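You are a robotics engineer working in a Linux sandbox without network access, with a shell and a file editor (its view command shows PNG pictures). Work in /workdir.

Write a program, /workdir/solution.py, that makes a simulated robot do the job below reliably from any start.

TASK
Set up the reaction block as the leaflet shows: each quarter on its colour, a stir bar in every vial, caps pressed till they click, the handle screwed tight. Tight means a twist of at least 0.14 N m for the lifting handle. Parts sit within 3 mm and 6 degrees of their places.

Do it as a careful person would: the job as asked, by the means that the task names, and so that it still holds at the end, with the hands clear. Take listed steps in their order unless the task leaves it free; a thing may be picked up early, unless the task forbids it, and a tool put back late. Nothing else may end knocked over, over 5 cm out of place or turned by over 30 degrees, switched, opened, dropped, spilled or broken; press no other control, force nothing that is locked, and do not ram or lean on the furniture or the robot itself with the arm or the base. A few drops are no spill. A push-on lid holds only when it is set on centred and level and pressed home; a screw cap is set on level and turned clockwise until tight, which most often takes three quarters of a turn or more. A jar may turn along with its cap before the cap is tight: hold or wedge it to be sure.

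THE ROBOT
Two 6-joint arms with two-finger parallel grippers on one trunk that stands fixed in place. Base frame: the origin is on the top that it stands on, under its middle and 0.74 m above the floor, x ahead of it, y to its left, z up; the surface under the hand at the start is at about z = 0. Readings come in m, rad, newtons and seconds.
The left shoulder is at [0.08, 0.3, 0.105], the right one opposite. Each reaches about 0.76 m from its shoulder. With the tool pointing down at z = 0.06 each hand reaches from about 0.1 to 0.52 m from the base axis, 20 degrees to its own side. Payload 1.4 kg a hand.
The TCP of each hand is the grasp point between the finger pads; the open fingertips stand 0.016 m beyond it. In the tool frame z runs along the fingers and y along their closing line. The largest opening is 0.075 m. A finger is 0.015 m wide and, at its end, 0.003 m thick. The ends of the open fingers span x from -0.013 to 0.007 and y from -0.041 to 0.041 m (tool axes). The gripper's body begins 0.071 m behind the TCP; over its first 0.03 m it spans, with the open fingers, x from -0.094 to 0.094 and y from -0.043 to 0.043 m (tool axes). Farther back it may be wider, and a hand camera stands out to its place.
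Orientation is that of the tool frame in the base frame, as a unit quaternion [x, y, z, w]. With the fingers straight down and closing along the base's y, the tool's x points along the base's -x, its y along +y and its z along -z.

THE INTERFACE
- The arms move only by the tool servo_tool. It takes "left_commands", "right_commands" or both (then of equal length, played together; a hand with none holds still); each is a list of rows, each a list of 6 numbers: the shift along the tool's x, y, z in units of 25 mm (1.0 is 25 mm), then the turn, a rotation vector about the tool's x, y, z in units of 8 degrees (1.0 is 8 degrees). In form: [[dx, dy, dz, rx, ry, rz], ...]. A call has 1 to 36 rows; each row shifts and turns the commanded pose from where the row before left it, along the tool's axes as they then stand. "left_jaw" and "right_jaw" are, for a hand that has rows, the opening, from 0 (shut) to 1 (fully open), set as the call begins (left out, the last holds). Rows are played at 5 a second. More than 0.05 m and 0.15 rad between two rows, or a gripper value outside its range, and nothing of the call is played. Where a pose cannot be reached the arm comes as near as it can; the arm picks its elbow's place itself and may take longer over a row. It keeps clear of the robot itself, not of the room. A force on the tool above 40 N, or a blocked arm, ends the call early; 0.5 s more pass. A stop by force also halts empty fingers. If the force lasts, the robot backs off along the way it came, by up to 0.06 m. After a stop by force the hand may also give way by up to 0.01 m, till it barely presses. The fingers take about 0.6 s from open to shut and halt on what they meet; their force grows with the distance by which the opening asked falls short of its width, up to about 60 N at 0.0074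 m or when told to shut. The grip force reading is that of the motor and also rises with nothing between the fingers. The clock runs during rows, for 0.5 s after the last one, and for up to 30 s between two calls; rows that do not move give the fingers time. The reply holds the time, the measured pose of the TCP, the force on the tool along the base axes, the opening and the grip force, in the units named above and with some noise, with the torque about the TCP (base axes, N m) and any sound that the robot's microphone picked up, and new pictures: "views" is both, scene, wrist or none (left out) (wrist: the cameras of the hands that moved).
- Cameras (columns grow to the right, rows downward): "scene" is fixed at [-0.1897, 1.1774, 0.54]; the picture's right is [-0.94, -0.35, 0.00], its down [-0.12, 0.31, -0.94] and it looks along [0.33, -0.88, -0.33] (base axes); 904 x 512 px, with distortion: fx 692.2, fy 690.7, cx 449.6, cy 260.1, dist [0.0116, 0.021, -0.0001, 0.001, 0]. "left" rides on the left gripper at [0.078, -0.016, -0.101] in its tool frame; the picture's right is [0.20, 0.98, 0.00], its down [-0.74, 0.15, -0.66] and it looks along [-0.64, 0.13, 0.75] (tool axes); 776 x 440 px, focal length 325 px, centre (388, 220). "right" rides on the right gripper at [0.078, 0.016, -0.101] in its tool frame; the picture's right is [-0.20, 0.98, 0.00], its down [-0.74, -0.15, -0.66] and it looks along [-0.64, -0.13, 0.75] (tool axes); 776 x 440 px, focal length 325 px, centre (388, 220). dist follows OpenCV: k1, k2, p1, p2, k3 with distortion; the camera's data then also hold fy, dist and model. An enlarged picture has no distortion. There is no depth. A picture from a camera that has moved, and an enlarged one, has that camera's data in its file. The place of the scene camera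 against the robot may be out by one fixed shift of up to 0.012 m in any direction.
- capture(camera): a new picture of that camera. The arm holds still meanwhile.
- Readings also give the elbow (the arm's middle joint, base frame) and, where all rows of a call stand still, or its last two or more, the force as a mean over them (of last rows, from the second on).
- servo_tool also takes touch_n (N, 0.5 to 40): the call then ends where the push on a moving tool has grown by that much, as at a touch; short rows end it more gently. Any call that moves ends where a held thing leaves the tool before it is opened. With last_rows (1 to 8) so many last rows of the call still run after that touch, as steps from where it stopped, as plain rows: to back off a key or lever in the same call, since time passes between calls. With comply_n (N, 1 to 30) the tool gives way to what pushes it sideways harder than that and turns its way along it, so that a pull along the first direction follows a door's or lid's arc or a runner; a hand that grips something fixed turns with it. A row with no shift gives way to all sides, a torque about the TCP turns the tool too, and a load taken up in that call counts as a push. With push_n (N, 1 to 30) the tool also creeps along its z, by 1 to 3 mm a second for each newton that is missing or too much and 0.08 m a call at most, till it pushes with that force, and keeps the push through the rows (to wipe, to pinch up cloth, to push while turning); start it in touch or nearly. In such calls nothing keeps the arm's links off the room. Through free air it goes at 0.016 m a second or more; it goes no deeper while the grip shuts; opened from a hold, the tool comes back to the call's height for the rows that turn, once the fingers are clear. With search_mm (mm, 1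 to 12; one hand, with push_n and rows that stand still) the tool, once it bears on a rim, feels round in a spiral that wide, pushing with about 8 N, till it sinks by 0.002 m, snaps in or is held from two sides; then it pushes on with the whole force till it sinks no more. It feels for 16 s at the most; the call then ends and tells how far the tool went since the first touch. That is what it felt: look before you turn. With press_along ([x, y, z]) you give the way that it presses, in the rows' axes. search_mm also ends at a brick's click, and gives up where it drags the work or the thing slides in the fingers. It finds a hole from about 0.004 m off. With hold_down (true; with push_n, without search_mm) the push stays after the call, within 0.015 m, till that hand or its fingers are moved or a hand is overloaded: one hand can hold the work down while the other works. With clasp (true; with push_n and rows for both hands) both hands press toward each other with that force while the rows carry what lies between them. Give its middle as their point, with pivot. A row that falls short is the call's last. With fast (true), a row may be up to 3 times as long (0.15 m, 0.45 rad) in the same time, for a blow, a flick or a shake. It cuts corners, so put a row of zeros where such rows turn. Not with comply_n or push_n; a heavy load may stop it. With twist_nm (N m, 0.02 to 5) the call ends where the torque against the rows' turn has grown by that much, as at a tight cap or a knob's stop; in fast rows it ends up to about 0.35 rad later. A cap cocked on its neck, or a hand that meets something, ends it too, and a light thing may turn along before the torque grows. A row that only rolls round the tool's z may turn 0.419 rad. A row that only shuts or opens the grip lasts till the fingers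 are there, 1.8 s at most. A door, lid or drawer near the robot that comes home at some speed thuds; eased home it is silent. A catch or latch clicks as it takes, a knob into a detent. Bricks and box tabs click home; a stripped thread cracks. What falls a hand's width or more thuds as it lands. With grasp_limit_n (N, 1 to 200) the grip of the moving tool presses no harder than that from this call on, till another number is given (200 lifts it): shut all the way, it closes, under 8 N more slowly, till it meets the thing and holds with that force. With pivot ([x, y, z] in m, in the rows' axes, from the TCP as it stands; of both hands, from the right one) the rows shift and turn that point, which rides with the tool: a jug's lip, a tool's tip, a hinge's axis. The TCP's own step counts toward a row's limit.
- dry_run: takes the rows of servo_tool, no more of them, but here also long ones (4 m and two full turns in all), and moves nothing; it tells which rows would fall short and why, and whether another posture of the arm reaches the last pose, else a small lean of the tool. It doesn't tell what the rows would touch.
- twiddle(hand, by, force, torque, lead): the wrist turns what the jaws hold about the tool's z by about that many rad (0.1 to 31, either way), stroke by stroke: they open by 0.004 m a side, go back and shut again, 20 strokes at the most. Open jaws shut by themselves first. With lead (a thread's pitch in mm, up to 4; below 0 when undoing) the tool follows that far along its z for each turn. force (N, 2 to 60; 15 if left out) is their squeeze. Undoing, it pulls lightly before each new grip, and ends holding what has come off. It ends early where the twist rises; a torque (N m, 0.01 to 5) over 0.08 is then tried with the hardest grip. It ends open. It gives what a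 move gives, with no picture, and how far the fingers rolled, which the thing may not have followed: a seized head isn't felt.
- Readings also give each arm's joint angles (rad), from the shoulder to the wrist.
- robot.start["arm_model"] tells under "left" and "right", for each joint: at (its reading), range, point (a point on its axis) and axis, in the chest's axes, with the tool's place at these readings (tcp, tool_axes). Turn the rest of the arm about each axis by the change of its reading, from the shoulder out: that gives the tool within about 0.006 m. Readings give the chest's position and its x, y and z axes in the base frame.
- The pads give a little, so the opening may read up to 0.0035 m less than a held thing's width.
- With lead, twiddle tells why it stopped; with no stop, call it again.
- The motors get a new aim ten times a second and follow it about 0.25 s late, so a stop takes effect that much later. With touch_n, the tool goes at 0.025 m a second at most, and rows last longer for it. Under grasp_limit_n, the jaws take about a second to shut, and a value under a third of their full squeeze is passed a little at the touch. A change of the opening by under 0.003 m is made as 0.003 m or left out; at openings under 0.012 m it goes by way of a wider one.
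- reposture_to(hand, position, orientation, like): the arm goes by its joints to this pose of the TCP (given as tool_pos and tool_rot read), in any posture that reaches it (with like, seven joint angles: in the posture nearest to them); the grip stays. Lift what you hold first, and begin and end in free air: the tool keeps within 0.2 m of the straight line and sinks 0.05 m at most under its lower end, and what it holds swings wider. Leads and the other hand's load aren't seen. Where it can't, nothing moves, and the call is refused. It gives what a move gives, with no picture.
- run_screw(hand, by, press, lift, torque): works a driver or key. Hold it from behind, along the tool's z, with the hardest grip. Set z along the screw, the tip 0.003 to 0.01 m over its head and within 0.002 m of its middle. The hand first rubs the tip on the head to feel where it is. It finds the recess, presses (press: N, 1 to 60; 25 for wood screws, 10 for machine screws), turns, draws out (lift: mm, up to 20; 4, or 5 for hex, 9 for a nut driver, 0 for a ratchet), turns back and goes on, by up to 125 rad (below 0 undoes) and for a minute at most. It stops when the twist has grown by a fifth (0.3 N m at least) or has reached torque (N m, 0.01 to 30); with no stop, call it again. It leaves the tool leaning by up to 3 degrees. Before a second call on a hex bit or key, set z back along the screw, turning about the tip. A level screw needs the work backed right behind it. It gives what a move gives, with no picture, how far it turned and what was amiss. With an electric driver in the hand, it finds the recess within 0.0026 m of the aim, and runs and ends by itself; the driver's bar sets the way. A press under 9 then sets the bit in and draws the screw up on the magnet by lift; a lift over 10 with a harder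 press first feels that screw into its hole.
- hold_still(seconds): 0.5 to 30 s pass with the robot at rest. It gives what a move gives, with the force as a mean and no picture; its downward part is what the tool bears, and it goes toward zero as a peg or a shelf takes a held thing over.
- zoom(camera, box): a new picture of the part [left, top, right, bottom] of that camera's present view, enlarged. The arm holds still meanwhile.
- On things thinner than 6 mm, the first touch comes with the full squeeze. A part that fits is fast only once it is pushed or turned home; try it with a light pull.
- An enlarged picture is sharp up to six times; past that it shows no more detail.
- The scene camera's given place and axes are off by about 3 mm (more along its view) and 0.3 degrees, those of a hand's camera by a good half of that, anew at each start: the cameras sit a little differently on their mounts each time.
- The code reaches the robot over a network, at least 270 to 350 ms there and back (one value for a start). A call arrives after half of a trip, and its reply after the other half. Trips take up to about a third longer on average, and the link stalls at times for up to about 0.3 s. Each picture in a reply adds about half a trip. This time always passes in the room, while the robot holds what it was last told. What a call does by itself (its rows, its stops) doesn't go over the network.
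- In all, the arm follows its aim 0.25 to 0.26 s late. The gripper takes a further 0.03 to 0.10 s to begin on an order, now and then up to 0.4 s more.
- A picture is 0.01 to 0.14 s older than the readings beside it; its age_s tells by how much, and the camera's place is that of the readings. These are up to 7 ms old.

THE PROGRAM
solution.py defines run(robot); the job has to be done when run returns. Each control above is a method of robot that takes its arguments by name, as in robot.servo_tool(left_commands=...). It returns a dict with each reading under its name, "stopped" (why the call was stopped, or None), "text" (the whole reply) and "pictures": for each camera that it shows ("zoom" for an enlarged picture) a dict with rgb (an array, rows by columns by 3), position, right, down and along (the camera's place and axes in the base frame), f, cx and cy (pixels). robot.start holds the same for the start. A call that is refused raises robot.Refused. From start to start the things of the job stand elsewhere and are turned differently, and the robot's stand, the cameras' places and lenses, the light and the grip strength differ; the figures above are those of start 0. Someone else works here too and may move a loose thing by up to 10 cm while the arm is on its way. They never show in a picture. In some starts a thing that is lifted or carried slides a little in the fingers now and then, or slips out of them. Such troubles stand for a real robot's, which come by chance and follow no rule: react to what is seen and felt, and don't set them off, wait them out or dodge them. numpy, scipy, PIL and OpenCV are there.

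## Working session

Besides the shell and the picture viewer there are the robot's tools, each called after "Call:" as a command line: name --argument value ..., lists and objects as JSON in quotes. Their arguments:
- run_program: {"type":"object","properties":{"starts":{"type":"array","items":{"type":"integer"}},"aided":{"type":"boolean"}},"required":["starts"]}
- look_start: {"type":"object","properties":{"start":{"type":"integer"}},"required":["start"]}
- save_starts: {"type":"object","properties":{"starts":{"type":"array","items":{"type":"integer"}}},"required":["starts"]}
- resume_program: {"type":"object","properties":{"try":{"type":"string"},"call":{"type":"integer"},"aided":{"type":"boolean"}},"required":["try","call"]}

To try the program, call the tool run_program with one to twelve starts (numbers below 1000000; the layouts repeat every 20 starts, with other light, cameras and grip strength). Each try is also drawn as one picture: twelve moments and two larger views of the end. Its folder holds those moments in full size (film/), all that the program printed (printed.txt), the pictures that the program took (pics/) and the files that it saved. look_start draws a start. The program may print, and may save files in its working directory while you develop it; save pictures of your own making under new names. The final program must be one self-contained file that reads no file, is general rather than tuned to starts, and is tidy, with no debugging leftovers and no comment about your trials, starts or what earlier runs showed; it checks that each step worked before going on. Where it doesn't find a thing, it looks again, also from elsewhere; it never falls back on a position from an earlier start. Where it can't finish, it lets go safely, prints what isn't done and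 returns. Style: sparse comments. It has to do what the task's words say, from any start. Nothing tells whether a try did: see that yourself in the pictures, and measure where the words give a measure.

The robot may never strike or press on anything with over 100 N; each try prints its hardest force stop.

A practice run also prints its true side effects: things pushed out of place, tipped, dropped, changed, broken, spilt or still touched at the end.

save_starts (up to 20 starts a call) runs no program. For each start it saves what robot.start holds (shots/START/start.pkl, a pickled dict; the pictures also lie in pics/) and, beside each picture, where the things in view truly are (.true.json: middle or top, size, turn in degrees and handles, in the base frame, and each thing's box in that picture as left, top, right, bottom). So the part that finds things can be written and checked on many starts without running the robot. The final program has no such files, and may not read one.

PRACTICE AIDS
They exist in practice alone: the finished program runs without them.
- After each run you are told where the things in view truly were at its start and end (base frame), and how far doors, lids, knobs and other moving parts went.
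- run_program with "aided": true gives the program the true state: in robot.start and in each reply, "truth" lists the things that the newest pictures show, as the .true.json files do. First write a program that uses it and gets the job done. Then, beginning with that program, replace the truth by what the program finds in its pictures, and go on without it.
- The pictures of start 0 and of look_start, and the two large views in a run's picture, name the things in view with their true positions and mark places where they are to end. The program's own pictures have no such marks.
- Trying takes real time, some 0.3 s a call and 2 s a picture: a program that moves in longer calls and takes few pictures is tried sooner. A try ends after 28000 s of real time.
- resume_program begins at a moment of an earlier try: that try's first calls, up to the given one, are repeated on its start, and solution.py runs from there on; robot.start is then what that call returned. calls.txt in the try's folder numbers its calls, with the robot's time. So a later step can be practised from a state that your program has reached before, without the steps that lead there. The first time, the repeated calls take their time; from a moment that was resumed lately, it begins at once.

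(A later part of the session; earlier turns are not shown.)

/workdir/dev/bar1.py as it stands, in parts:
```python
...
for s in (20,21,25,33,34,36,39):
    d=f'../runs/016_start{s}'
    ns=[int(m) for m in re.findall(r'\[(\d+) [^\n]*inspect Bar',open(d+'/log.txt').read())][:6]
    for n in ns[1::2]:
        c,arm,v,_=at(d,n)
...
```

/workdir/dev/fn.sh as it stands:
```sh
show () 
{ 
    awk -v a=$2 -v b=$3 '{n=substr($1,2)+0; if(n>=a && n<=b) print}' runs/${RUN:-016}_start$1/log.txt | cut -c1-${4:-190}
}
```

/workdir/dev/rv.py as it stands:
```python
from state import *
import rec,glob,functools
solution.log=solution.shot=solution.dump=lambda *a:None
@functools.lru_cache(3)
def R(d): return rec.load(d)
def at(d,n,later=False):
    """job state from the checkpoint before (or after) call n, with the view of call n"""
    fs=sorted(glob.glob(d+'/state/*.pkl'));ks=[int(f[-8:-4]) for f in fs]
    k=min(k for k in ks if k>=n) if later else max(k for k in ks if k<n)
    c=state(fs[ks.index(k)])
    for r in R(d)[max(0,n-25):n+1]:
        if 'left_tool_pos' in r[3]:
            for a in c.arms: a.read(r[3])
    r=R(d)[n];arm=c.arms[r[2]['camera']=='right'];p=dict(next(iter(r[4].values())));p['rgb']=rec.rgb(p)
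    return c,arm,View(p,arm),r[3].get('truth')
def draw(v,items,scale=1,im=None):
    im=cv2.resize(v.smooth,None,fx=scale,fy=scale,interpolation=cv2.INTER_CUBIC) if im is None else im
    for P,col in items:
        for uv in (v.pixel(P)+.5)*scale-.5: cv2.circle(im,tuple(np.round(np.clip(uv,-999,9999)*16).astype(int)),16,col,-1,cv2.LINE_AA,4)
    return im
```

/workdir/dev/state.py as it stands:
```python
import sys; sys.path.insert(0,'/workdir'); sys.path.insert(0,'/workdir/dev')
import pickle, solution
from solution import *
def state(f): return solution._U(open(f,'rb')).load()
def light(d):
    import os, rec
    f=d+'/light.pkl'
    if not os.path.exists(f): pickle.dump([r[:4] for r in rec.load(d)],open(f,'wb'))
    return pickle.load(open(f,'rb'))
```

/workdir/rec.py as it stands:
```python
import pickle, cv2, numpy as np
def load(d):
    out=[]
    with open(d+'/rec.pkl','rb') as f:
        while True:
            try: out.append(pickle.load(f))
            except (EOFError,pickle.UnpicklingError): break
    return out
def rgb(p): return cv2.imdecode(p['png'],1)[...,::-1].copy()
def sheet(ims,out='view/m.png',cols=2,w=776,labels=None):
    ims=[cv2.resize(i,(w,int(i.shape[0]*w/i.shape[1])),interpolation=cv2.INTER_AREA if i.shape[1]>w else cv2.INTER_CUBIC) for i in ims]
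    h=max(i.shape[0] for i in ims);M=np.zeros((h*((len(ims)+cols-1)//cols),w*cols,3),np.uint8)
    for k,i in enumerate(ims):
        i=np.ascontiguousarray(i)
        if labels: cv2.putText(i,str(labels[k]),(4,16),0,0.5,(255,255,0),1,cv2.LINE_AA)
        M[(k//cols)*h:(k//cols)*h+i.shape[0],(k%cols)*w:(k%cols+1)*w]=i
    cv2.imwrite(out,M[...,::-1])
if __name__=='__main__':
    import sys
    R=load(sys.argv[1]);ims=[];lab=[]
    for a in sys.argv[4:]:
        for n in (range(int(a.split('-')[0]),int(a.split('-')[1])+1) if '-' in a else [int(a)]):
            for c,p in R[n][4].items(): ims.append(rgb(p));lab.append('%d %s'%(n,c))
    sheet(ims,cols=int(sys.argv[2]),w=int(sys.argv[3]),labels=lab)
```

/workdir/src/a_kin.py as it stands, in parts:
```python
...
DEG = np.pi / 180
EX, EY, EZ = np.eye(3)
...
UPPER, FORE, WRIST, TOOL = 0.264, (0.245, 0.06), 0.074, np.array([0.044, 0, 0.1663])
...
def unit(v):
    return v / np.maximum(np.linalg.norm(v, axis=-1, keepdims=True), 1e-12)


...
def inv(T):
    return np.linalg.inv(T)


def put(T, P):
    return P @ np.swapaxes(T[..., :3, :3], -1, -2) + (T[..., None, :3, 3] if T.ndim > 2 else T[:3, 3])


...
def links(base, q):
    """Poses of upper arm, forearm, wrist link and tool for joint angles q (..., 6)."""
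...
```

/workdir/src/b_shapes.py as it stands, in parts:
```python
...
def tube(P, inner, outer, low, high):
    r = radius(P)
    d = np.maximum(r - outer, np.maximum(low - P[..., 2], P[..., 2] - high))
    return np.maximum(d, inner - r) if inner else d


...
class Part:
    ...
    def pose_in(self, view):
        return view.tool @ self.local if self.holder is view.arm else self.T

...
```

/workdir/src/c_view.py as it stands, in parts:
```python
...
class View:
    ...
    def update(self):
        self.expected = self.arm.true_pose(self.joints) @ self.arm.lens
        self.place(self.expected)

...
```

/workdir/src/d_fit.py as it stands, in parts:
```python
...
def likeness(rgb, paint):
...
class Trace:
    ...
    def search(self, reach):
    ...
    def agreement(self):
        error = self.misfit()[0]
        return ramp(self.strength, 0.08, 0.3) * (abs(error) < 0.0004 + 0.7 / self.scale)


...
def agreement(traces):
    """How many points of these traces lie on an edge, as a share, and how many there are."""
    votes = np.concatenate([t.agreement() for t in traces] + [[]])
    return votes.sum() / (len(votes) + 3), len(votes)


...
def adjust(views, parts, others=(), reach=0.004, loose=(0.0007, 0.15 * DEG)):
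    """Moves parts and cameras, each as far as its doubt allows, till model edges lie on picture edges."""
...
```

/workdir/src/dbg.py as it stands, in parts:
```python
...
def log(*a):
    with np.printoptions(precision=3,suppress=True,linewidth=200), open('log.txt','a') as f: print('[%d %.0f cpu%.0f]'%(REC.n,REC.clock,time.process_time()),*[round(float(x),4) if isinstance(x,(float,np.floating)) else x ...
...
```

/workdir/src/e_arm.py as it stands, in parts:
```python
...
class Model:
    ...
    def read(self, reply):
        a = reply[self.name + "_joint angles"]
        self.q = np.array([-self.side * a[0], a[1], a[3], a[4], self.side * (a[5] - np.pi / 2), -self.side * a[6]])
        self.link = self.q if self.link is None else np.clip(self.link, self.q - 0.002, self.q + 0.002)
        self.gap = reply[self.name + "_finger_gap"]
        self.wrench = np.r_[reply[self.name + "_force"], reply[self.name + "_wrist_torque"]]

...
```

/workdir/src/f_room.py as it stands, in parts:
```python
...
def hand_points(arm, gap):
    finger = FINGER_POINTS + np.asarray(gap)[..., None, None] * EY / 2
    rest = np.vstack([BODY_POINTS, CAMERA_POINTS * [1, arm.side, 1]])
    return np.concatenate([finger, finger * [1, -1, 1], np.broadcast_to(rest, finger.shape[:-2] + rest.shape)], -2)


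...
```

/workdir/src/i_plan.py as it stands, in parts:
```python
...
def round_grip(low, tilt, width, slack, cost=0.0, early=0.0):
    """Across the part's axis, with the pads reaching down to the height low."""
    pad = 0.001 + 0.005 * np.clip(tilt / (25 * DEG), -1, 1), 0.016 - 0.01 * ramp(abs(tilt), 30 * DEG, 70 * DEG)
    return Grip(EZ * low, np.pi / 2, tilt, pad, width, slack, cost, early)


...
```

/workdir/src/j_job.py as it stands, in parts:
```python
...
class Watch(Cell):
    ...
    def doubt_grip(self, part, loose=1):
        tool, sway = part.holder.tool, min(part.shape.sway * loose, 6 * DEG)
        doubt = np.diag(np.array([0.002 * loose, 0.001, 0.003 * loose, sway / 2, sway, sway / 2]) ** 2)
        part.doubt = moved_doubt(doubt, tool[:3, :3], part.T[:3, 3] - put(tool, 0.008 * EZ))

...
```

View /workdir/view/m.png

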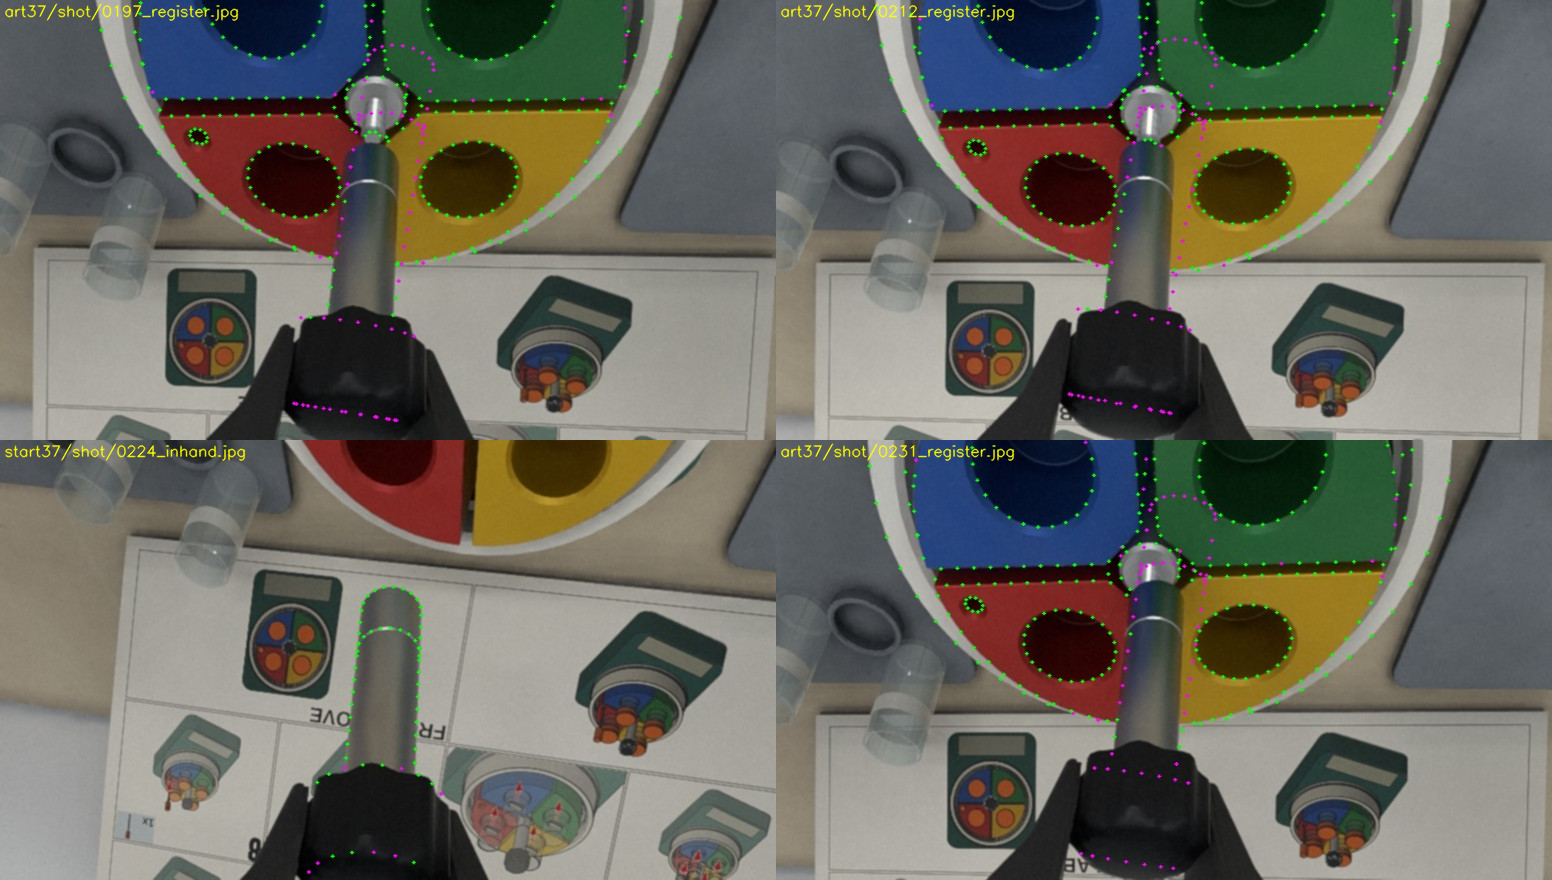

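```bash
cd /workdir; cat > dev/catch.py <<'E'
import re,glob,sys
for kind in ('Handle','Probe','Vial','Quarter','Ring','Cap'):
    out=[]
    for d in sorted(glob.glob('runs/0%s*'%sys.argv[1])):
        try: t=open(d+'/log.txt').read()
        except: continue
        for blk in re.split(r'(?=\[\d+ \d+ cpu\d+\] PLAN)',t):
            if re.match(r'\[[^\]]*\] PLAN '+kind,blk) and 'lowered' in blk:
                n=blk.count('lowered');s=blk.count('] sink')
                out.append((d[5:8]+'_'+d.split('start')[1],n,s))
    print(kind,len(out),'retries:',[o for o in out if o[1]>1],'stirred:',sum(o[2]>2 for o in out))
E
python3 dev/catch.py '1[3-6]'; source dev/fn.sh; for s in 20 21 23 25 32 33 34 35 36 38 39; do grep -A25 "PLAN Handle" runs/016_start$s/log.txt | grep -E "\] held|sink" | tail -3 | cut -c1-110; done
```

```text
Handle 24 retries: [('015_5', 3, 5), ('015_6', 2, 3), ('016_20', 2, 3), ('016_37', 5, 10)] stirred: 4
Probe 20 retries: [('015_0', 2, 4)] stirred: 2
Vial 94 retries: [] stirred: 31
Quarter 95 retries: [('015_10', 2, 5), ('015_6', 2, 3)] stirred: 3
Ring 24 retries: [] stirred: 0
Cap 80 retries: [('015_1', 4, 8), ('015_10', 2, 3), ('015_4', 2, 4), ('015_5', 3, 6), ('015_9', 2, 3), ('016_36', 2, 3)] stirred: 6
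[217 429 cpu38] held 0.5609 66 [-0.08  -0.119  0.34   1.748  1.851 -0.649] TR [nan nan nan] tilt -1/1
[220 433 cpu39] held 0.5611 67 [ 0.087 -0.087 -0.453  0.65  -0.843 -0.33 ] TR [nan nan nan] tilt -1/0
[222 437 cpu39] sink 0.004 [1.333 0.191 3.629] [ 2.5  -5.5   1.8   0.28  0.1   0.04]
[233 459 cpu54] held 0.5602 64 [ 0.111  0.046 -0.146 -1.256  1.053  0.513] TR [nan nan nan] tilt -1/1
[236 463 cpu54] held 0.5474 61 [ 0.023 -0.078 -0.072 -0.002 -0.907  0.028] TR [nan nan nan] tilt -1/1
[240 469 cpu54] sink 0.004 [0.396 0.341 6.245] [ 3.2  -1.6   1.6   0.01  0.05  0.01]
[201 397 cpu37] held 0.5641 77 [ 0.037 -0.026  0.08   0.368  0.192 -0.006] TR [nan nan nan] tilt -1/1
[203 402 cpu37] sink 0.004 [-0.518  0.351  9.936] [ 0.8  -2.8   3.8   0.08  0.05  0.01]
[205 405 cpu37] sink 0.004 [ 1.266 -0.247  4.383] [ 1.   -3.6   1.    0.06  0.    0.  ]
[225 428 cpu37] held 0.6027 61 [-0.085  0.01   0.022 -0.105 -3.093  0.04 ] TR [nan nan nan] tilt -1/1
[228 434 cpu37] sink 0.004 [-0.371  1.058 10.546] [ 3.2  -4.4   4.5   0.03  0.13 -0.02]
[230 438 cpu37] sink 0.004 [-0.351  1.153 10.306] [ 2.5  -3.1   4.    0.04  0.07  0.02]
[228 436 cpu44] held 0.9252 61 [-0.106  0.097  0.337 -0.543 -8.942  2.278] TR [nan nan nan] tilt -1/0
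[230 438 cpu44] held 0.9074 61 [-0.049  0.011  0.186  0.009 -2.746  0.107] TR [nan nan nan] tilt -1/0
[231 440 cpu44] sink 0.004 [ 2.09  -0.39   4.222] [-0.6  -1.8   2.6   0.08  0.1   0.07]
[183 375 cpu36] held 0.5867 80 [-0.452  0.729 -2.378 -3.927 12.19   1.723] TR [nan nan nan] tilt -1/2
[185 377 cpu37] held 0.5914 65 [-0.064 -0.027  0.643  1.842  6.664 -0.692] TR [nan nan nan] tilt -1/1
[186 380 cpu37] sink 0.004 [ 0.9   -0.222  3.295] [ 4.5  -3.    4.    0.09  0.22 -0.03]
[188 392 cpu35] held 0.6746 67 [ -1.006  -0.354  -2.729   9.082 -18.909  -3.349] TR [nan nan nan] tilt -1/1
[190 394 cpu35] held 0.6812 68 [ 0.088  0.135 -0.06  -3.072  2.838  0.982] TR [nan nan nan] tilt -1/1
[196 403 cpu35] sink 0.004 [ 0.611 -0.156  4.881] [ 3.3  -3.8   4.1   0.04  0.02  0.01]
[190 392 cpu36] held 0.5948 80 [ 0.286 -0.529  0.667  4.067  4.181 -1.801] TR [nan nan nan] tilt -1/1
[191 392 cpu37] held 0.6121 80 [-0.017 -0.285 -0.027  5.389 -0.874 -2.178] TR [nan nan nan] tilt -1/1
[195 400 cpu37] sink 0.004 [ 0.235 -0.09   4.517] [ 0.7  -4.6   2.5   0.04  0.08  0.  ]
[194 376 cpu35] held 0.504 71 [ 0.02   0.025 -0.046  0.073  0.983 -0.043] TR [nan nan nan] tilt -1/1
[197 383 cpu35] sink 0.004 [-0.998  0.874 10.662] [-0.1  -0.4   3.4   0.05  0.07  0.03]
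[199 386 cpu35] sink 0.004 [ 0.512 -0.262  2.664] [-0.9  -0.2  -1.4   0.33  0.16 -0.07]
[201 390 cpu37] held 0.6034 80 [-0.146 -0.169  0.33   3.144  0.243 -1.205] TR [nan nan nan] tilt -1/1
[202 390 cpu37] held 0.582 80 [-0.019  0.03   0.05  -0.148 -0.372  0.01 ] TR [nan nan nan] tilt -1/1
[205 396 cpu37] sink 0.004 [1.297 0.025 5.312] [ 6.1  -2.6   3.   -0.01  0.08 -0.03]
[197 390 cpu36] held 0.519 66 [ 0.149 -0.098  0.66   1.229 11.849 -0.288] TR [nan nan nan] tilt -1/1
[198 390 cpu37] held 0.5494 68 [-0.024 -0.119 -0.208  2.375 -3.171 -1.091] TR [nan nan nan] tilt -1/1
[201 396 cpu37] sink 0.004 [ 1.893 -0.719  4.945] [ 0.7  -3.2   0.5   0.04  0.07 -0.03]
```

```bash
cd /workdir/dev; cat > hd1.py <<'E'
from rv import *
import re,sys
np.set_printoptions(precision=2,suppress=True,linewidth=200)
old=solution.contrast
def new(inner,outer,paint):
    if paint!='steel': return old(inner,outer,paint)
    g=old(inner,outer,'glass')/.7
    return g*(0.6+0.4*likeness(inner,'steel'))
ims=[];lab=[]
for s in map(int,sys.argv[1:]):
    d=f'../runs/016_start{s}';t=open(d+'/log.txt').read()
    blk=[b for b in re.split(r'(?=\[\d+ \d+ cpu\d+\] PLAN)',t) if re.match(r'\[[^\]]*\] PLAN Handle',b) and 'lowered' in b][0]
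    tilt=float(re.search(r'tilt ([\d.]+)',blk)[1])
    ns=[int(m) for m in re.findall(r'\[(\d+) [^\n]*\] (?:held|in hand)',blk)][:6]
    for n in ns:
        c,arm,v,_=at(d,n)
        p=[p for p in c.parts if isinstance(p.shape,Handle)][0]
        row=[]
        for f in (old,new):
            solution.contrast=f
            g=round_grip(0.055,tilt*DEG,.028,.0075);p.holder=arm;p.local=inv(g.T);p.expected=p.local;arm.held=p;arm.used=g
            v.update();v.traces=[]
            for k in range(2):
                c.doubt_grip(p);adjust([v],[p],[],0.003)
            row+= [p.local[:3,3]*1e3,round(p.match,2)]
            if n==ns[1]:
                ims.append(draw(v,[(put(p.pose_in(v),t.P)[t.agreement()>.5],(0,255,0)) for t in v.traces]+[(put(p.pose_in(v),t.P)[t.agreement()<=.5],(255,0,255)) for t in v.traces],2)[100:800,450:1100]);lab.append(f'{s} {n} {f.__name__}')
        print(s,n,*row)
rec.sheet(ims,'../view/m.png',4,480,lab)
E
python3 hd1.py 37 32 38 20
```

```text
37 197 [25.15  0.15 64.74] 0.58 [25.09  0.02 64.57] 0.85
37 199 [25.16  0.07 64.77] 0.53 [25.18  0.03 64.58] 0.89
37 212 [25.24 -0.04 64.68] 0.58 [25.21  0.05 64.61] 0.87
37 213 [25.24 -0.04 64.62] 0.56 [25.22  0.01 64.51] 0.87
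37 224 [25.08  0.11 64.53] 0.86 [25.08  0.11 64.53] 0.86
37 228 [25.5  -0.06 64.48] 0.52 [25.47  0.04 64.4 ] 0.87
32 224 [58.76  0.39 18.85] 0.9 [58.76  0.39 18.85] 0.9
32 228 [58.79  0.46 18.93] 0.93 [58.79  0.46 18.93] 0.93
32 230 [58.74  0.48 19.12] 0.91 [58.74  0.48 19.12] 0.91
38 199 [26.32  1.16 65.92] 0.54 [26.31  1.18 65.84] 0.88
38 201 [26.17  0.98 66.35] 0.59 [26.32  1.1  65.69] 0.87
38 202 [26.17  1.01 66.3 ] 0.57 [26.25  1.15 66.03] 0.89
20 206 [24.56  1.46 64.76] 0.62 [24.64  1.61 64.36] 0.87
20 207 [24.65  1.47 64.87] 0.61 [24.74  1.6  64.41] 0.91
20 217 [24.64  1.31 65.22] 0.56 [24.68  1.49 64.76] 0.88
20 220 [24.64  1.27 64.79] 0.55 [24.71  1.44 64.49] 0.89
```

View /workdir/view/m.png

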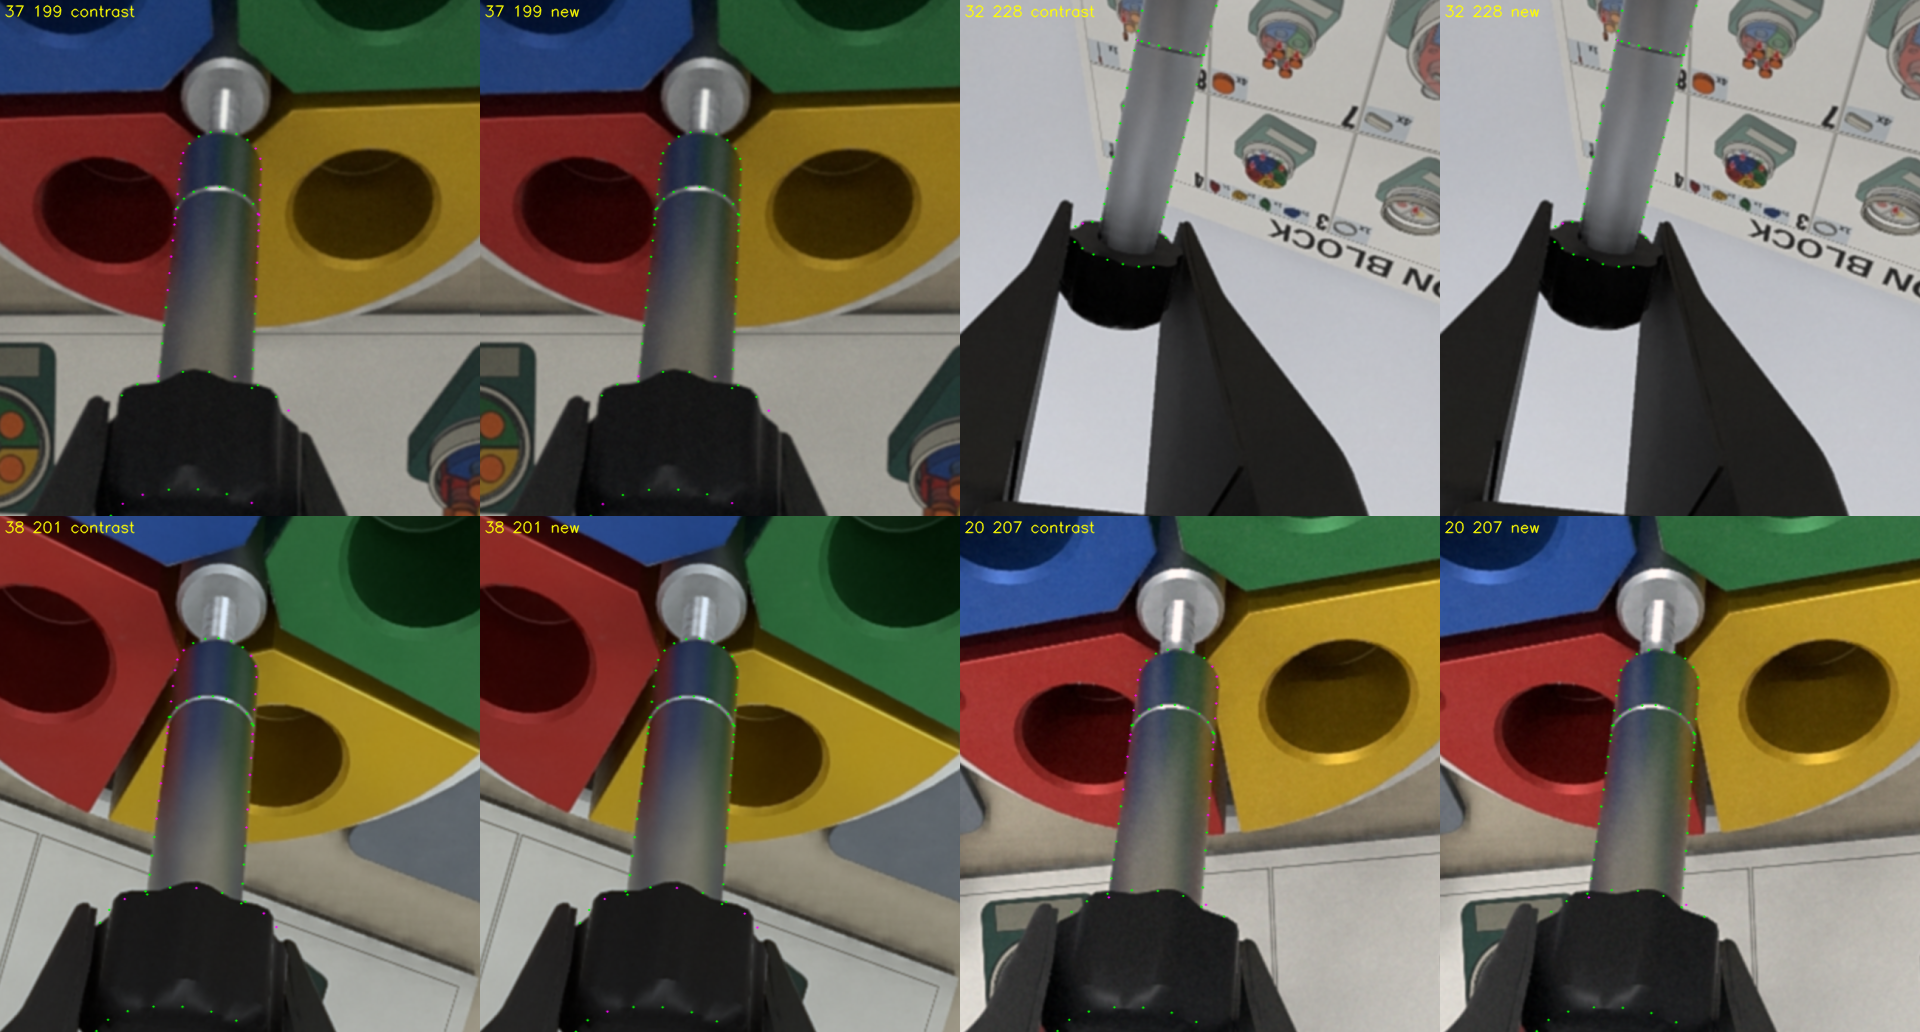

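```bash
cd /workdir/dev; cat > hd2.py <<'E'
from state import *
import re,glob,sys
np.set_printoptions(precision=1,suppress=True,linewidth=200)
kind=sys.argv[1]
for d in sorted(glob.glob('../runs/01[4-6]*')):
    t=open(d+'/log.txt').read()
    for blk in re.split(r'(?=\[\d+ \d+ cpu\d+\] PLAN)',t):
        if re.match(r'\[[^\]]*\] PLAN '+kind,blk) and 'lowered' in blk:
            side=re.search(r'(left|right)',blk)[1];tilt=re.search(r'tilt ([\d.]+)',blk)[1]
            goal=np.array(re.findall(r'\[([^\]]*)\]',blk.split('\n')[0])[-1].split(),float)/1e3
            base=np.array([.06,.3 if side=='left' else -.3,0]);r=unit((goal-base)*[1,1,0]);tn=np.cross(EZ,r)
            L=light(d);out=[]
            for m in re.finditer(r'\[(\d+) [^\n]*\] sink [\d.]+ \[([^\]]*)\] \[([^\]]*)\]',blk):
                e=np.array(m[2].split(),float);f=np.array(m[3].split(),float)
                R=Rotation.from_quat(L[int(m[1])][3][side+'_tool_rot']).as_matrix();h=-unit(R[:,0]*[1,1,0])
                out.append('%s'%np.array([e@r,e@tn,e[2]]))
            print(d[8:11],d.split('start')[1],side[0],tilt,'hd %.0f'%np.degrees(np.arctan2(h@tn,h@r)),*out[:5])
E
python3 hd2.py Handle; python3 hd2.py Probe
```

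```text
Traceback (most recent call last):
  File "/workdir/dev/hd2.py", line 6, in <module>
    t=open(d+'/log.txt').read()
      ~~~~^^^^^^^^^^^^^^
FileNotFoundError: [Errno 2] No such file or directory: '../runs/014_start0/log.txt'
Traceback (most recent call last):
  File "/workdir/dev/hd2.py", line 6, in <module>
    t=open(d+'/log.txt').read()
      ~~~~^^^^^^^^^^^^^^
FileNotFoundError: [Errno 2] No such file or directory: '../runs/014_start0/log.txt'
```

```bash
cd /workdir/dev; sed -i "s#glob.glob('../runs/01\[4-6\]\*')#glob.glob('../runs/0%s*'%(sys.argv[2:] or ['1[5-6]'])[0])#" hd2.py; python3 hd2.py Handle; python3 hd2.py Probe; df -h /workdir | tail -1
```

```text
015 0 l 22.5 hd 32 [-0.  -0.1  3.8]
015 1 l 75.0 hd 13 [ 2.1 -0.4  6.4]
015 10 l 22.5 hd 28 [1.6 0.7 3.3]
015 11 l 22.5 hd 35 [0.3 0.2 6.2]
015 2 l 22.5 hd 35 [ 0.7 -0.5  3.7]
015 3 l 22.5 hd 43 [ 0.1 -0.   9.9] [ 0.1 -0.2  9.8]
015 4 l 22.5 hd 42 [0.7 0.4 4.5]
015 5 l 30.0 hd 35 [-3.4  0.2 10.9] [-3.5 -0.2 10.9] [-2.5 -0.1 11.4] [-2.6 -0.1 11.7] [0.5 0.4 4.6]
015 6 l 22.5 hd 35 [ 0.3 -0.   9.9] [ 0.1 -0.2  9.9] [0.6 0.  5.1]
015 7 l 22.5 hd 45 [0.7 0.7 5.5]
015 8 l 22.5 hd 28 [1.8 1.2 2.3]
015 9 l 22.5 hd 37 [0.7 0.3 3.9]
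016 20 l 22.5 hd 42 [-1.4 -1.2  9.8] [-1.3 -2.1  9.9] [0.6 1.2 3.6]
016 21 l 22.5 hd 40 [0.2 0.5 6.2]
016 23 l 22.5 hd 43 [-0.6 -0.1  9.9] [1.1 0.7 4.4]
016 25 l 30.0 hd 35 [-1.   0.5 10.5] [-1.   0.6 10.3]
016 32 l 75.0 hd -6 [1.9 1.  4.2]
016 33 l 22.5 hd 37 [0.8 0.4 3.3]
016 34 l 22.5 hd 33 [0.5 0.3 4.9]
016 35 l 22.5 hd 32 [0.2 0.2 4.5]
016 36 l 22.5 hd 32 [-1.3  0.1 10.7] [0.6 0.1 2.7]
016 37 l 22.5 hd 36 [-2.1  0.1 10.7] [-1.3 -0.7 11. ] [-1.2  0.  11. ] [-0.9 -0.5 11.2] [-1.9 -0.5 10.5]
016 38 l 22.5 hd 39 [1.2 0.6 5.3]
016 39 l 22.5 hd 33 [1.5 1.3 4.9]
015 0 r 30.0 hd 1 [ 2.4  0.3 28.5] [ 2.3 -0.6 28.1] [-1.1  0.  21.5] [-2.7 -0.   0.5]
015 1 l 22.5 hd 7 [ 0.  -0.5 21.8] [ 0.3 -1.  -0.2]
015 10 l 22.5 hd 25 [ 1.2  0.2 19.8] [ 0.1 -0.2  1.1]
015 11 l 30.0 hd 31 [-0.4  0.2 18. ] [-0.8 -0.7 -0.3]
015 2 l 22.5 hd 32 [ 0.1  0.  20.6] [-1.4 -0.1 -0.1]
015 3 l 30.0 hd 48 [-0.2  1.2 19.1] [0.3 0.6 0.4]
015 4 r 37.5 hd -2 [ 3.   0.5 27.3] [ 1.8 -0.2 23.8] [ 1.7 -0.4  3.6] [ 1.6 -0.1  0.8]
015 5 l 30.0 hd -20 [ 1.6  0.4 21.1] [ 0.3 -0.2  0.6]
015 6 l 30.0 hd 40 [ 1.   1.3 21.7] [0.3 0.5 0.3]
015 7 l 30.0 hd 32 [ 0.8  0.6 20.9] [-0.8  0.5 -0.4]
015 8 l 30.0 hd 33 [ 0.4  0.4 23.6] [-0.5  0.2  0. ]
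015 9 l 30.0 hd 32 [ 0.5 -0.4 19.5] [-0.3 -0.3  0.7]
016 21 l 30.0 hd 36 [ 0.1  0.  18.4] [-0.6 -0.3  0.2]
016 25 r 37.5 hd -2 [ 0.2  0.8 22.9] [0.  0.4 1.5]
016 32 l 30.0 hd 30 [ 0.2 -0.9 21.8] [-0.1 -0.9  1.1]
016 33 l 22.5 hd 34 [-0.2  0.  22.8] [-0.1  0.1  0.4]
016 34 l 22.5 hd -3 [-0.5  0.3 21.1] [-1.1  0.2  0.5]
016 35 r 30.0 hd -5 [ 0.3  0.2 21.8] [-0.6 -0.1  0.5]
016 36 l 30.0 hd 38 [-0.3  0.2 19.9] [-0.7 -0.   1. ]
016 37 r 30.0 hd -1 [ 0.5 -2.  22.8] [ 0.1 -0.2  0.1]
/dev/vda        252G  9.1G   73G  12% /
```

```bash
cd /workdir/dev; cat > t32.py <<'E'
from state import *
import glob
solution.log=solution.shot=lambda *a:None
np.set_printoptions(precision=3,suppress=True,linewidth=200)
for d in sorted(glob.glob('../runs/01[0-6]*')):
    try: L=light(d)
    except Exception as e: continue
    seen=0
    for r in L:
        t=r[3].get('text','')
        if "meet the robot" in t or 'meet the other' in t:
            seen+=1
            if seen>3: continue
            side='left' if 'left_commands' in r[2] else 'right'
            o='right' if side=='left' else 'left'
            print(d[8:],r[0],side,np.array(r[3][side+'_joint angles'])[[0,1,3,4,5,6]],r[3][side+'_tool_pos'],r[3][side+'_finger_gap'],'other',r[3][o+'_tool_pos'],[l for l in t.split('\n') if 'meet' in l][0][-60:])
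L=light('../runs/016_start32')
for n in range(579,597): print(n,np.array(L[n][3].get('right_joint angles',[0]*7))[[0,1,3,4,5,6]],L[n][3].get('right_tool_pos'))
E
python3 t32.py
```

```text
013_start0 634 right [ 0.304 -0.578  2.431  1.262  1.527  0.543] [0.143, -0.2427, 0.0753] 0.0464 other [0.2023, 0.4233, 0.2082] would meet the robot's body; short by 0.009 m and 0.035 rad)
013_start0 636 right [ 0.304 -0.578  2.431  1.262  1.527  0.543] [0.1429, -0.2427, 0.0752] 0.0464 other [0.2023, 0.4233, 0.2082] would meet the robot's body; short by 0.008 m and 0.017 rad)
013_start0 637 right [ 0.304 -0.578  2.431  1.262  1.527  0.543] [0.1429, -0.2428, 0.0752] 0.0464 other [0.2023, 0.4233, 0.2082] would meet the robot's body; short by 0.008 m and 0.017 rad)
013_start2 505 right [ 1.012 -0.461  2.175  0.436  1.653 -0.019] [0.247, -0.0278, 0.198] 0.0255 other [0.2336, 0.4293, 0.2095]  would meet the robot's body; short by 0.01 m and 0.035 rad)
013_start4 556 right [ 0.101 -0.705  2.599  0.63   1.648  0.171] [0.2637, -0.2843, 0.0646] 0.0294 other [0.222, 0.4352, 0.2151] would meet the robot's body; short by 0.008 m and 0.017 rad)
013_start4 558 right [ 0.106 -0.71   2.601  0.627  1.649  0.171] [0.2641, -0.2838, 0.0649] 0.0294 other [0.2219, 0.4352, 0.215] would meet the robot's body; short by 0.011 m and 0.052 rad)
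013_start4 594 right [-0.248 -0.531  2.508  0.658  1.447 -0.052] [0.2708, -0.3344, 0.0604] 0.0282 other [0.2208, 0.4355, 0.2139] would meet the robot's body; short by 0.004 m and 0.017 rad)
013_start9 115 left [ 0.307 -0.414  2.368  0.953  1.496 -0.195] [0.2279, 0.2424, 0.067] 0.025 other [0.2218, -0.4304, 0.2136] m would meet the robot's body; short by 0.004 m and 0.0 rad)
013_start9 119 left [ 0.309 -0.414  2.368  0.953  1.496 -0.194] [0.2277, 0.2423, 0.0668] 0.025 other [0.2218, -0.4304, 0.2136] m would meet the robot's body; short by 0.006 m and 0.0 rad)
013_start9 652 left [ 1.368 -0.384  2.389  0.909  1.583 -0.007] [0.0986, 0.1244, 0.0573] 0.046 other [0.2214, -0.427, 0.2064] would meet the robot's body; short by 0.005 m and 0.017 rad)
015_start10 318 right [ 1.073 -0.766  2.704  0.901  2.162  1.11 ] [0.1788, -0.2071, 0.0343] 0.041 other [0.1995, 0.4308, 0.2085] m would meet the robot's body; short by 0.003 m and 0.0 rad)
015_start11 471 right [ 0.696 -0.897  2.738  0.546  2.018  0.51 ] [0.2453, -0.2136, 0.0657] 0.0288 other [0.2111, 0.4354, 0.2134] would meet the robot's body; short by 0.003 m and 0.017 rad)
015_start11 472 right [ 0.696 -0.895  2.738  0.546  2.018  0.51 ] [0.2453, -0.2137, 0.0656] 0.0288 other [0.2111, 0.4354, 0.2134]  would meet the robot's body; short by 0.01 m and 0.035 rad)
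015_start11 473 right [ 0.696 -0.895  2.738  0.546  2.018  0.51 ] [0.2453, -0.2138, 0.0655] 0.0288 other [0.2111, 0.4354, 0.2133]  would meet the robot's body; short by 0.01 m and 0.035 rad)
015_start2 406 right [ 0.461 -0.901  2.747  0.56   1.869  0.316] [0.2491, -0.2462, 0.0564] 0.0278 other [0.2336, 0.4363, 0.2167] would meet the robot's body; short by 0.005 m and 0.017 rad)
015_start2 407 right [ 0.461 -0.901  2.747  0.56   1.869  0.316] [0.249, -0.2462, 0.0563] 0.0278 other [0.2336, 0.4363, 0.2166] would meet the robot's body; short by 0.011 m and 0.035 rad)
015_start2 408 right [ 0.461 -0.901  2.747  0.56   1.869  0.316] [0.249, -0.2462, 0.0562] 0.0278 other [0.2336, 0.4363, 0.2166] would meet the robot's body; short by 0.011 m and 0.035 rad)
015_start5 486 right [ 0.25  -0.775  2.611  0.632  1.686  0.215] [0.2597, -0.2592, 0.0729] 0.0281 other [0.2135, 0.4223, 0.2107] would meet the robot's body; short by 0.013 m and 0.052 rad)
015_start5 487 right [ 0.25  -0.775  2.611  0.632  1.686  0.215] [0.2596, -0.2592, 0.0728] 0.0281 other [0.2135, 0.4223, 0.2107] would meet the robot's body; short by 0.006 m and 0.035 rad)
015_start7 566 right [-0.26  -0.606  2.55   0.745  1.292 -0.557] [0.2506, -0.3263, 0.0562] 0.0462 other [0.1971, 0.4214, 0.2076]  would meet the robot's body; short by 0.01 m and 0.017 rad)
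015_start7 567 right [-0.26  -0.606  2.55   0.745  1.292 -0.557] [0.2505, -0.3263, 0.0562] 0.0462 other [0.1971, 0.4214, 0.2076] would meet the robot's body; short by 0.011 m and 0.017 rad)
015_start7 568 right [-0.26  -0.606  2.55   0.745  1.292 -0.557] [0.2505, -0.3263, 0.0561] 0.0462 other [0.197, 0.4214, 0.2076] would meet the robot's body; short by 0.011 m and 0.017 rad)
015_start9 119 left [ 0.314 -0.41   2.368  0.953  1.503 -0.197] [0.2278, 0.243, 0.0661] 0.025 other [0.2217, -0.4309, 0.2126] m would meet the robot's body; short by 0.003 m and 0.0 rad)
015_start9 120 left [ 0.314 -0.407  2.368  0.951  1.503 -0.197] [0.2282, 0.2428, 0.0657] 0.025 other [0.2217, -0.4309, 0.2126]  would meet the robot's body; short by 0.01 m and 0.017 rad)
015_start9 121 left [ 0.314 -0.407  2.368  0.951  1.503 -0.197] [0.2282, 0.2428, 0.0656] 0.025 other [0.2217, -0.4309, 0.2126] would meet the robot's body; short by 0.007 m and 0.017 rad)
016_start32 581 right [ 0.047 -0.564  2.498  0.689  1.583  0.031] [0.2695, -0.2909, 0.0662] 0.0282 other [0.2063, 0.4243, 0.2057] would meet the robot's body; short by 0.003 m and 0.017 rad)
016_start32 583 right [ 0.047 -0.564  2.499  0.689  1.583  0.031] [0.2694, -0.291, 0.0661] 0.0282 other [0.2063, 0.4243, 0.2057] would meet the robot's body; short by 0.013 m and 0.017 rad)
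016_start32 584 right [ 0.047 -0.564  2.499  0.689  1.583  0.031] [0.2694, -0.291, 0.0661] 0.0282 other [0.2063, 0.4243, 0.2057] would meet the robot's body; short by 0.012 m and 0.017 rad)
579 [ 0.105 -0.435  2.32   0.785  1.546  0.195] [0.2882, -0.2634, 0.0925]
580 [0 0 0 0 0 0] None
581 [ 0.047 -0.564  2.498  0.689  1.583  0.031] [0.2695, -0.2909, 0.0662]
582 [0 0 0 0 0 0] None
583 [ 0.047 -0.564  2.499  0.689  1.583  0.031] [0.2694, -0.291, 0.0661]
584 [ 0.047 -0.564  2.499  0.689  1.583  0.031] [0.2694, -0.291, 0.0661]
585 [ 0.045 -0.564  2.499  0.689  1.583  0.031] [0.2693, -0.291, 0.066]
586 [ 0.045 -0.564  2.499  0.689  1.583  0.031] [0.2693, -0.291, 0.066]
587 [ 0.045 -0.564  2.499  0.689  1.583  0.031] [0.2692, -0.2911, 0.0659]
588 [ 0.045 -0.564  2.499  0.689  1.583  0.031] [0.2692, -0.2911, 0.0659]
589 [ 0.045 -0.564  2.499  0.689  1.583  0.031] [0.2692, -0.2911, 0.0658]
590 [ 0.045 -0.564  2.499  0.689  1.583  0.031] [0.2691, -0.2912, 0.0657]
591 [0 0 0 0 0 0] None
592 [ 0.082 -0.527  2.571  0.592  1.677  0.131] [0.2712, -0.2949, 0.0442]
593 [ 0.086 -0.541  2.569  0.595  1.686  0.134] [0.2717, -0.2953, 0.0468]
594 [ 0.068 -0.443  2.602  0.475  1.684  0.127] [0.2827, -0.2978, 0.0266]
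595 [ 0.063 -0.452  2.602  0.475  1.674  0.119] [0.2833, -0.2975, 0.0282]
596 [ 0.063 -0.452  2.602  0.475  1.67   0.115] [0.2834, -0.2973, 0.0283]
```

```bash
cd /workdir/dev; cat > own.py <<'E'
from state import *
import glob
solution.log=solution.shot=lambda *a:None
np.set_printoptions(precision=3,suppress=True,linewidth=200)
class A: pass
def q_of(r,side):
    a=r[side+'_joint angles'];s=1 if side=='left' else -1
    return np.array([-s*a[0],a[1],a[3],a[4],s*(a[5]-np.pi/2),-s*a[6]])
def own(side,q,gap):
    arm=A();arm.side=1 if side=='left' else -1;base=np.array([.06,.3*arm.side,0])
    up,_,_,tool=links(base,q);H=hand_points(arm,gap);some=put(tool,H)
    d=[tube(put(inv(up),some),0,.055,0,UPPER),tube(some-base,0,.065,0,.165),tube(some,0,.065,0,.6)]
    return [ (round(x.min()*1e3),round(x[::3].min()*1e3)) for x in d],H[d[0].argmin()],put(inv(up),some)[d[0].argmin()]
bad=[];good=[]
for d in sorted(glob.glob('../runs/01[0-6]*')):
    try: L=light(d)
    except Exception as e: continue
    last=-99
    for r in L:
        t=r[3].get('text','')
        for side in ('left','right'):
            if side+'_commands' in r[2] and side+'_joint angles' in r[3]:
                q=q_of(r[3],side)
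                if "meet the robot" in t:
                    if r[0]-last>10: print(d[8:],r[0],q,*own(side,q,r[3][side+'_finger_gap']))
                    last=r[0]
                elif q[2]>2.3 and r[0]-last>10: good.append((own(side,q,r[3][side+'_finger_gap']),q,d[8:],r[0]))
good.sort(key=lambda g:g[0][0][0][0])
for g in good[:25]: print('ok',g[2],g[3],g[1],*g[0])
E
python3 own.py
```

```text
013_start0 634 [ 0.304 -0.578  2.431  1.262  0.044  0.543] [(3, 9), (-1, 5), (138, 138)] [ 0.007 -0.05  -0.057] [ 0.05  -0.012 -0.003]
013_start2 505 [ 1.012 -0.461  2.175  0.436 -0.082 -0.019] [(124, 139), (115, 141), (112, 112)] [ 0.094 -0.    -0.118] [ 0.178 -0.007 -0.001]
013_start4 556 [ 0.101 -0.705  2.599  0.63  -0.077  0.171] [(26, 44), (-1, 16), (207, 216)] [ 0.094 -0.    -0.118] [ 0.032  0.02  -0.026]
013_start4 594 [-0.248 -0.531  2.508  0.658  0.124 -0.052] [(13, 44), (9, 24), (254, 261)] [ 0.094  0.031 -0.118] [ 0.051  0.03  -0.013]
013_start9 115 [-0.307 -0.414  2.368  0.953 -0.075  0.195] [(-6, -6), (-6, -3), (222, 225)] [ 0.094 -0.031 -0.087] [ 0.048 -0.01   0.006]
013_start9 652 [-1.368 -0.384  2.389  0.909  0.012  0.007] [(-2, 4), (-3, 4), (9, 9)] [ 0.094  0.    -0.102] [0.053 0.002 0.011]
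015_start10 318 [ 1.073 -0.766  2.704  0.901 -0.591  1.11 ] [(29, 33), (11, 19), (99, 106)] [-0.023 -0.021 -0.115] [ 0.078 -0.021 -0.029]
015_start11 471 [ 0.696 -0.897  2.738  0.546 -0.447  0.51 ] [(55, 56), (23, 29), (145, 155)] [-0.023 -0.021 -0.115] [ 0.106 -0.03  -0.049]
015_start2 406 [ 0.461 -0.901  2.747  0.56  -0.298  0.316] [(48, 50), (-2, 14), (176, 185)] [ 0.094 -0.    -0.118] [-0.002  0.027 -0.048]
015_start2 557 [-0.152 -0.538  2.47   0.721  0.011 -0.012] [(6, 36), (6, 20), (246, 255)] [ 0.094  0.016 -0.118] [ 0.055  0.015 -0.006]
015_start5 486 [ 0.25  -0.775  2.611  0.632 -0.115  0.215] [(28, 41), (0, 17), (192, 200)] [ 0.094 -0.    -0.118] [ 0.029  0.024 -0.028]
015_start7 566 [-0.26  -0.606  2.55   0.745  0.279 -0.557] [(17, 42), (1, 10), (286, 289)] [ 0.064  0.031 -0.118] [ 0.06  -0.016 -0.017]
015_start9 119 [-0.314 -0.41   2.368  0.953 -0.068  0.197] [(-5, -5), (-6, -3), (221, 225)] [ 0.094 -0.031 -0.087] [ 0.048 -0.009  0.005]
015_start9 446 [ 0.508 -0.871  2.738  0.541 -0.365  0.372] [(55, 55), (7, 23), (170, 181)] [-0.014  0.    -0.14 ] [ 0.11   0.001 -0.035]
016_start32 581 [ 0.047 -0.564  2.498  0.689 -0.012  0.031] [(12, 43), (5, 20), (227, 234)] [ 0.094 -0.    -0.118] [ 0.052  0.004 -0.012]
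ok 013_start9 113 [-0.293 -0.435  2.321  1.007 -0.089  0.216] [(-2, -2), (-8, -4), (223, 226)] [ 0.094 -0.031 -0.087] [ 0.053 -0.008  0.017]
ok 015_start9 117 [-0.293 -0.424  2.32   1.011 -0.086  0.22 ] [(-2, -2), (-7, -4), (224, 227)] [ 0.094 -0.031 -0.087] [ 0.053 -0.007  0.017]
ok 013_start1 126 [-0.161 -0.595  2.496  0.918  0.075 -0.353] [(-1, 12), (-5, 0), (176, 181)] [ 0.094  0.    -0.102] [ 0.032 -0.043  0.003]
ok 013_start1 124 [-0.192 -0.651  2.445  0.993  0.111 -0.379] [(0, 0), (-7, -2), (172, 178)] [ 0.094  0.    -0.087] [ 0.034 -0.042  0.   ]
ok 013_start1 127 [-0.159 -0.569  2.569  0.819  0.073 -0.347] [(0, 30), (-5, 1), (177, 182)] [ 0.094  0.    -0.118] [ 0.027 -0.043  0.   ]
ok 013_start1 128 [-0.157 -0.569  2.569  0.819  0.073 -0.347] [(0, 30), (-5, 1), (177, 182)] [ 0.094  0.    -0.118] [ 0.027 -0.043  0.   ]
ok 013_start1 129 [-0.161 -0.599  2.443  0.979  0.073 -0.347] [(0, 0), (-7, -1), (176, 181)] [ 0.094  0.    -0.087] [ 0.035 -0.041  0.   ]
ok 013_start9 650 [-1.374 -0.387  2.379  0.918  0.014  0.007] [(0, 2), (-3, 4), (8, 8)] [ 0.094  0.    -0.102] [0.055 0.002 0.013]
ok 013_start4 554 [-0.019 -0.661  2.459  0.773 -0.066  0.161] [(2, 30), (0, 16), (218, 228)] [ 0.094 -0.    -0.118] [0.054 0.019 0.001]
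ok 015_start0 558 [-0.023  0.017  2.395  1.236  0.239  0.248] [(2, 2), (2, 2), (185, 185)] [ 0.094 -0.    -0.087] [0.025 0.052 0.062]
ok 015_start0 561 [0.    0.04  2.457 1.148 0.252 0.267] [(2, 3), (-1, -1), (178, 178)] [ 0.094 -0.    -0.102] [0.025 0.051 0.058]
ok 015_start1 114 [-0.119 -0.421  2.484  0.89   0.019 -0.323] [(2, 13), (2, 6), (183, 185)] [ 0.094  0.    -0.102] [ 0.038 -0.043  0.002]
ok 015_start1 115 [-0.122 -0.421  2.485  0.885  0.021 -0.323] [(2, 14), (2, 6), (183, 185)] [ 0.094  0.    -0.102] [ 0.038 -0.042  0.001]
ok 015_start0 562 [0.007 0.042 2.457 1.147 0.265 0.271] [(3, 5), (5, 5), (177, 177)] [ 0.094 -0.    -0.118] [0.033 0.048 0.072]
ok 015_start0 556 [-0.045  0.01   2.313  1.323  0.227  0.227] [(4, 4), (11, 11), (194, 194)] [ 0.094 -0.    -0.087] [0.034 0.048 0.079]
ok 015_start0 559 [-0.019  0.03   2.388  1.236  0.241  0.25 ] [(4, 4), (4, 4), (186, 186)] [ 0.094 -0.    -0.087] [0.027 0.052 0.062]
ok 015_start0 560 [-0.028  0.026  2.384  1.236  0.241  0.25 ] [(4, 4), (5, 5), (187, 187)] [ 0.094 -0.    -0.087] [0.027 0.052 0.062]
ok 016_start20 500 [-0.346 -0.171  2.403  1.059  0.028  0.321] [(4, 4), (5, 5), (224, 224)] [ 0.094 -0.    -0.087] [0.037 0.046 0.02 ]
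ok 016_start20 501 [-0.346 -0.171  2.403  1.059  0.028  0.321] [(4, 4), (5, 5), (224, 224)] [ 0.094 -0.    -0.087] [0.037 0.046 0.02 ]
ok 016_start20 533 [-0.297 -0.295  2.473  1.021 -0.04   0.417] [(4, 4), (3, 3), (211, 211)] [ 0.094 -0.    -0.087] [0.027 0.053 0.007]
ok 016_start20 534 [-0.297 -0.295  2.473  1.021 -0.04   0.415] [(4, 4), (3, 3), (211, 211)] [ 0.094 -0.    -0.087] [0.027 0.052 0.007]
ok 016_start20 535 [-0.293 -0.295  2.473  1.021 -0.04   0.417] [(4, 4), (3, 3), (210, 210)] [ 0.094 -0.    -0.087] [0.027 0.053 0.007]
ok 016_start20 536 [-0.293 -0.295  2.473  1.021 -0.04   0.417] [(4, 4), (3, 3), (210, 210)] [ 0.094 -0.    -0.087] [0.027 0.053 0.007]
ok 011_start0 747 [-0.553 -0.686  2.485  0.915 -0.26   0.436] [(5, 22), (0, 5), (246, 261)] [ 0.094 -0.    -0.118] [0.041 0.044 0.007]
ok 011_start0 748 [-0.552 -0.695  2.487  0.913 -0.258  0.436] [(5, 22), (-1, 5), (246, 261)] [ 0.094 -0.    -0.118] [0.041 0.044 0.007]
```

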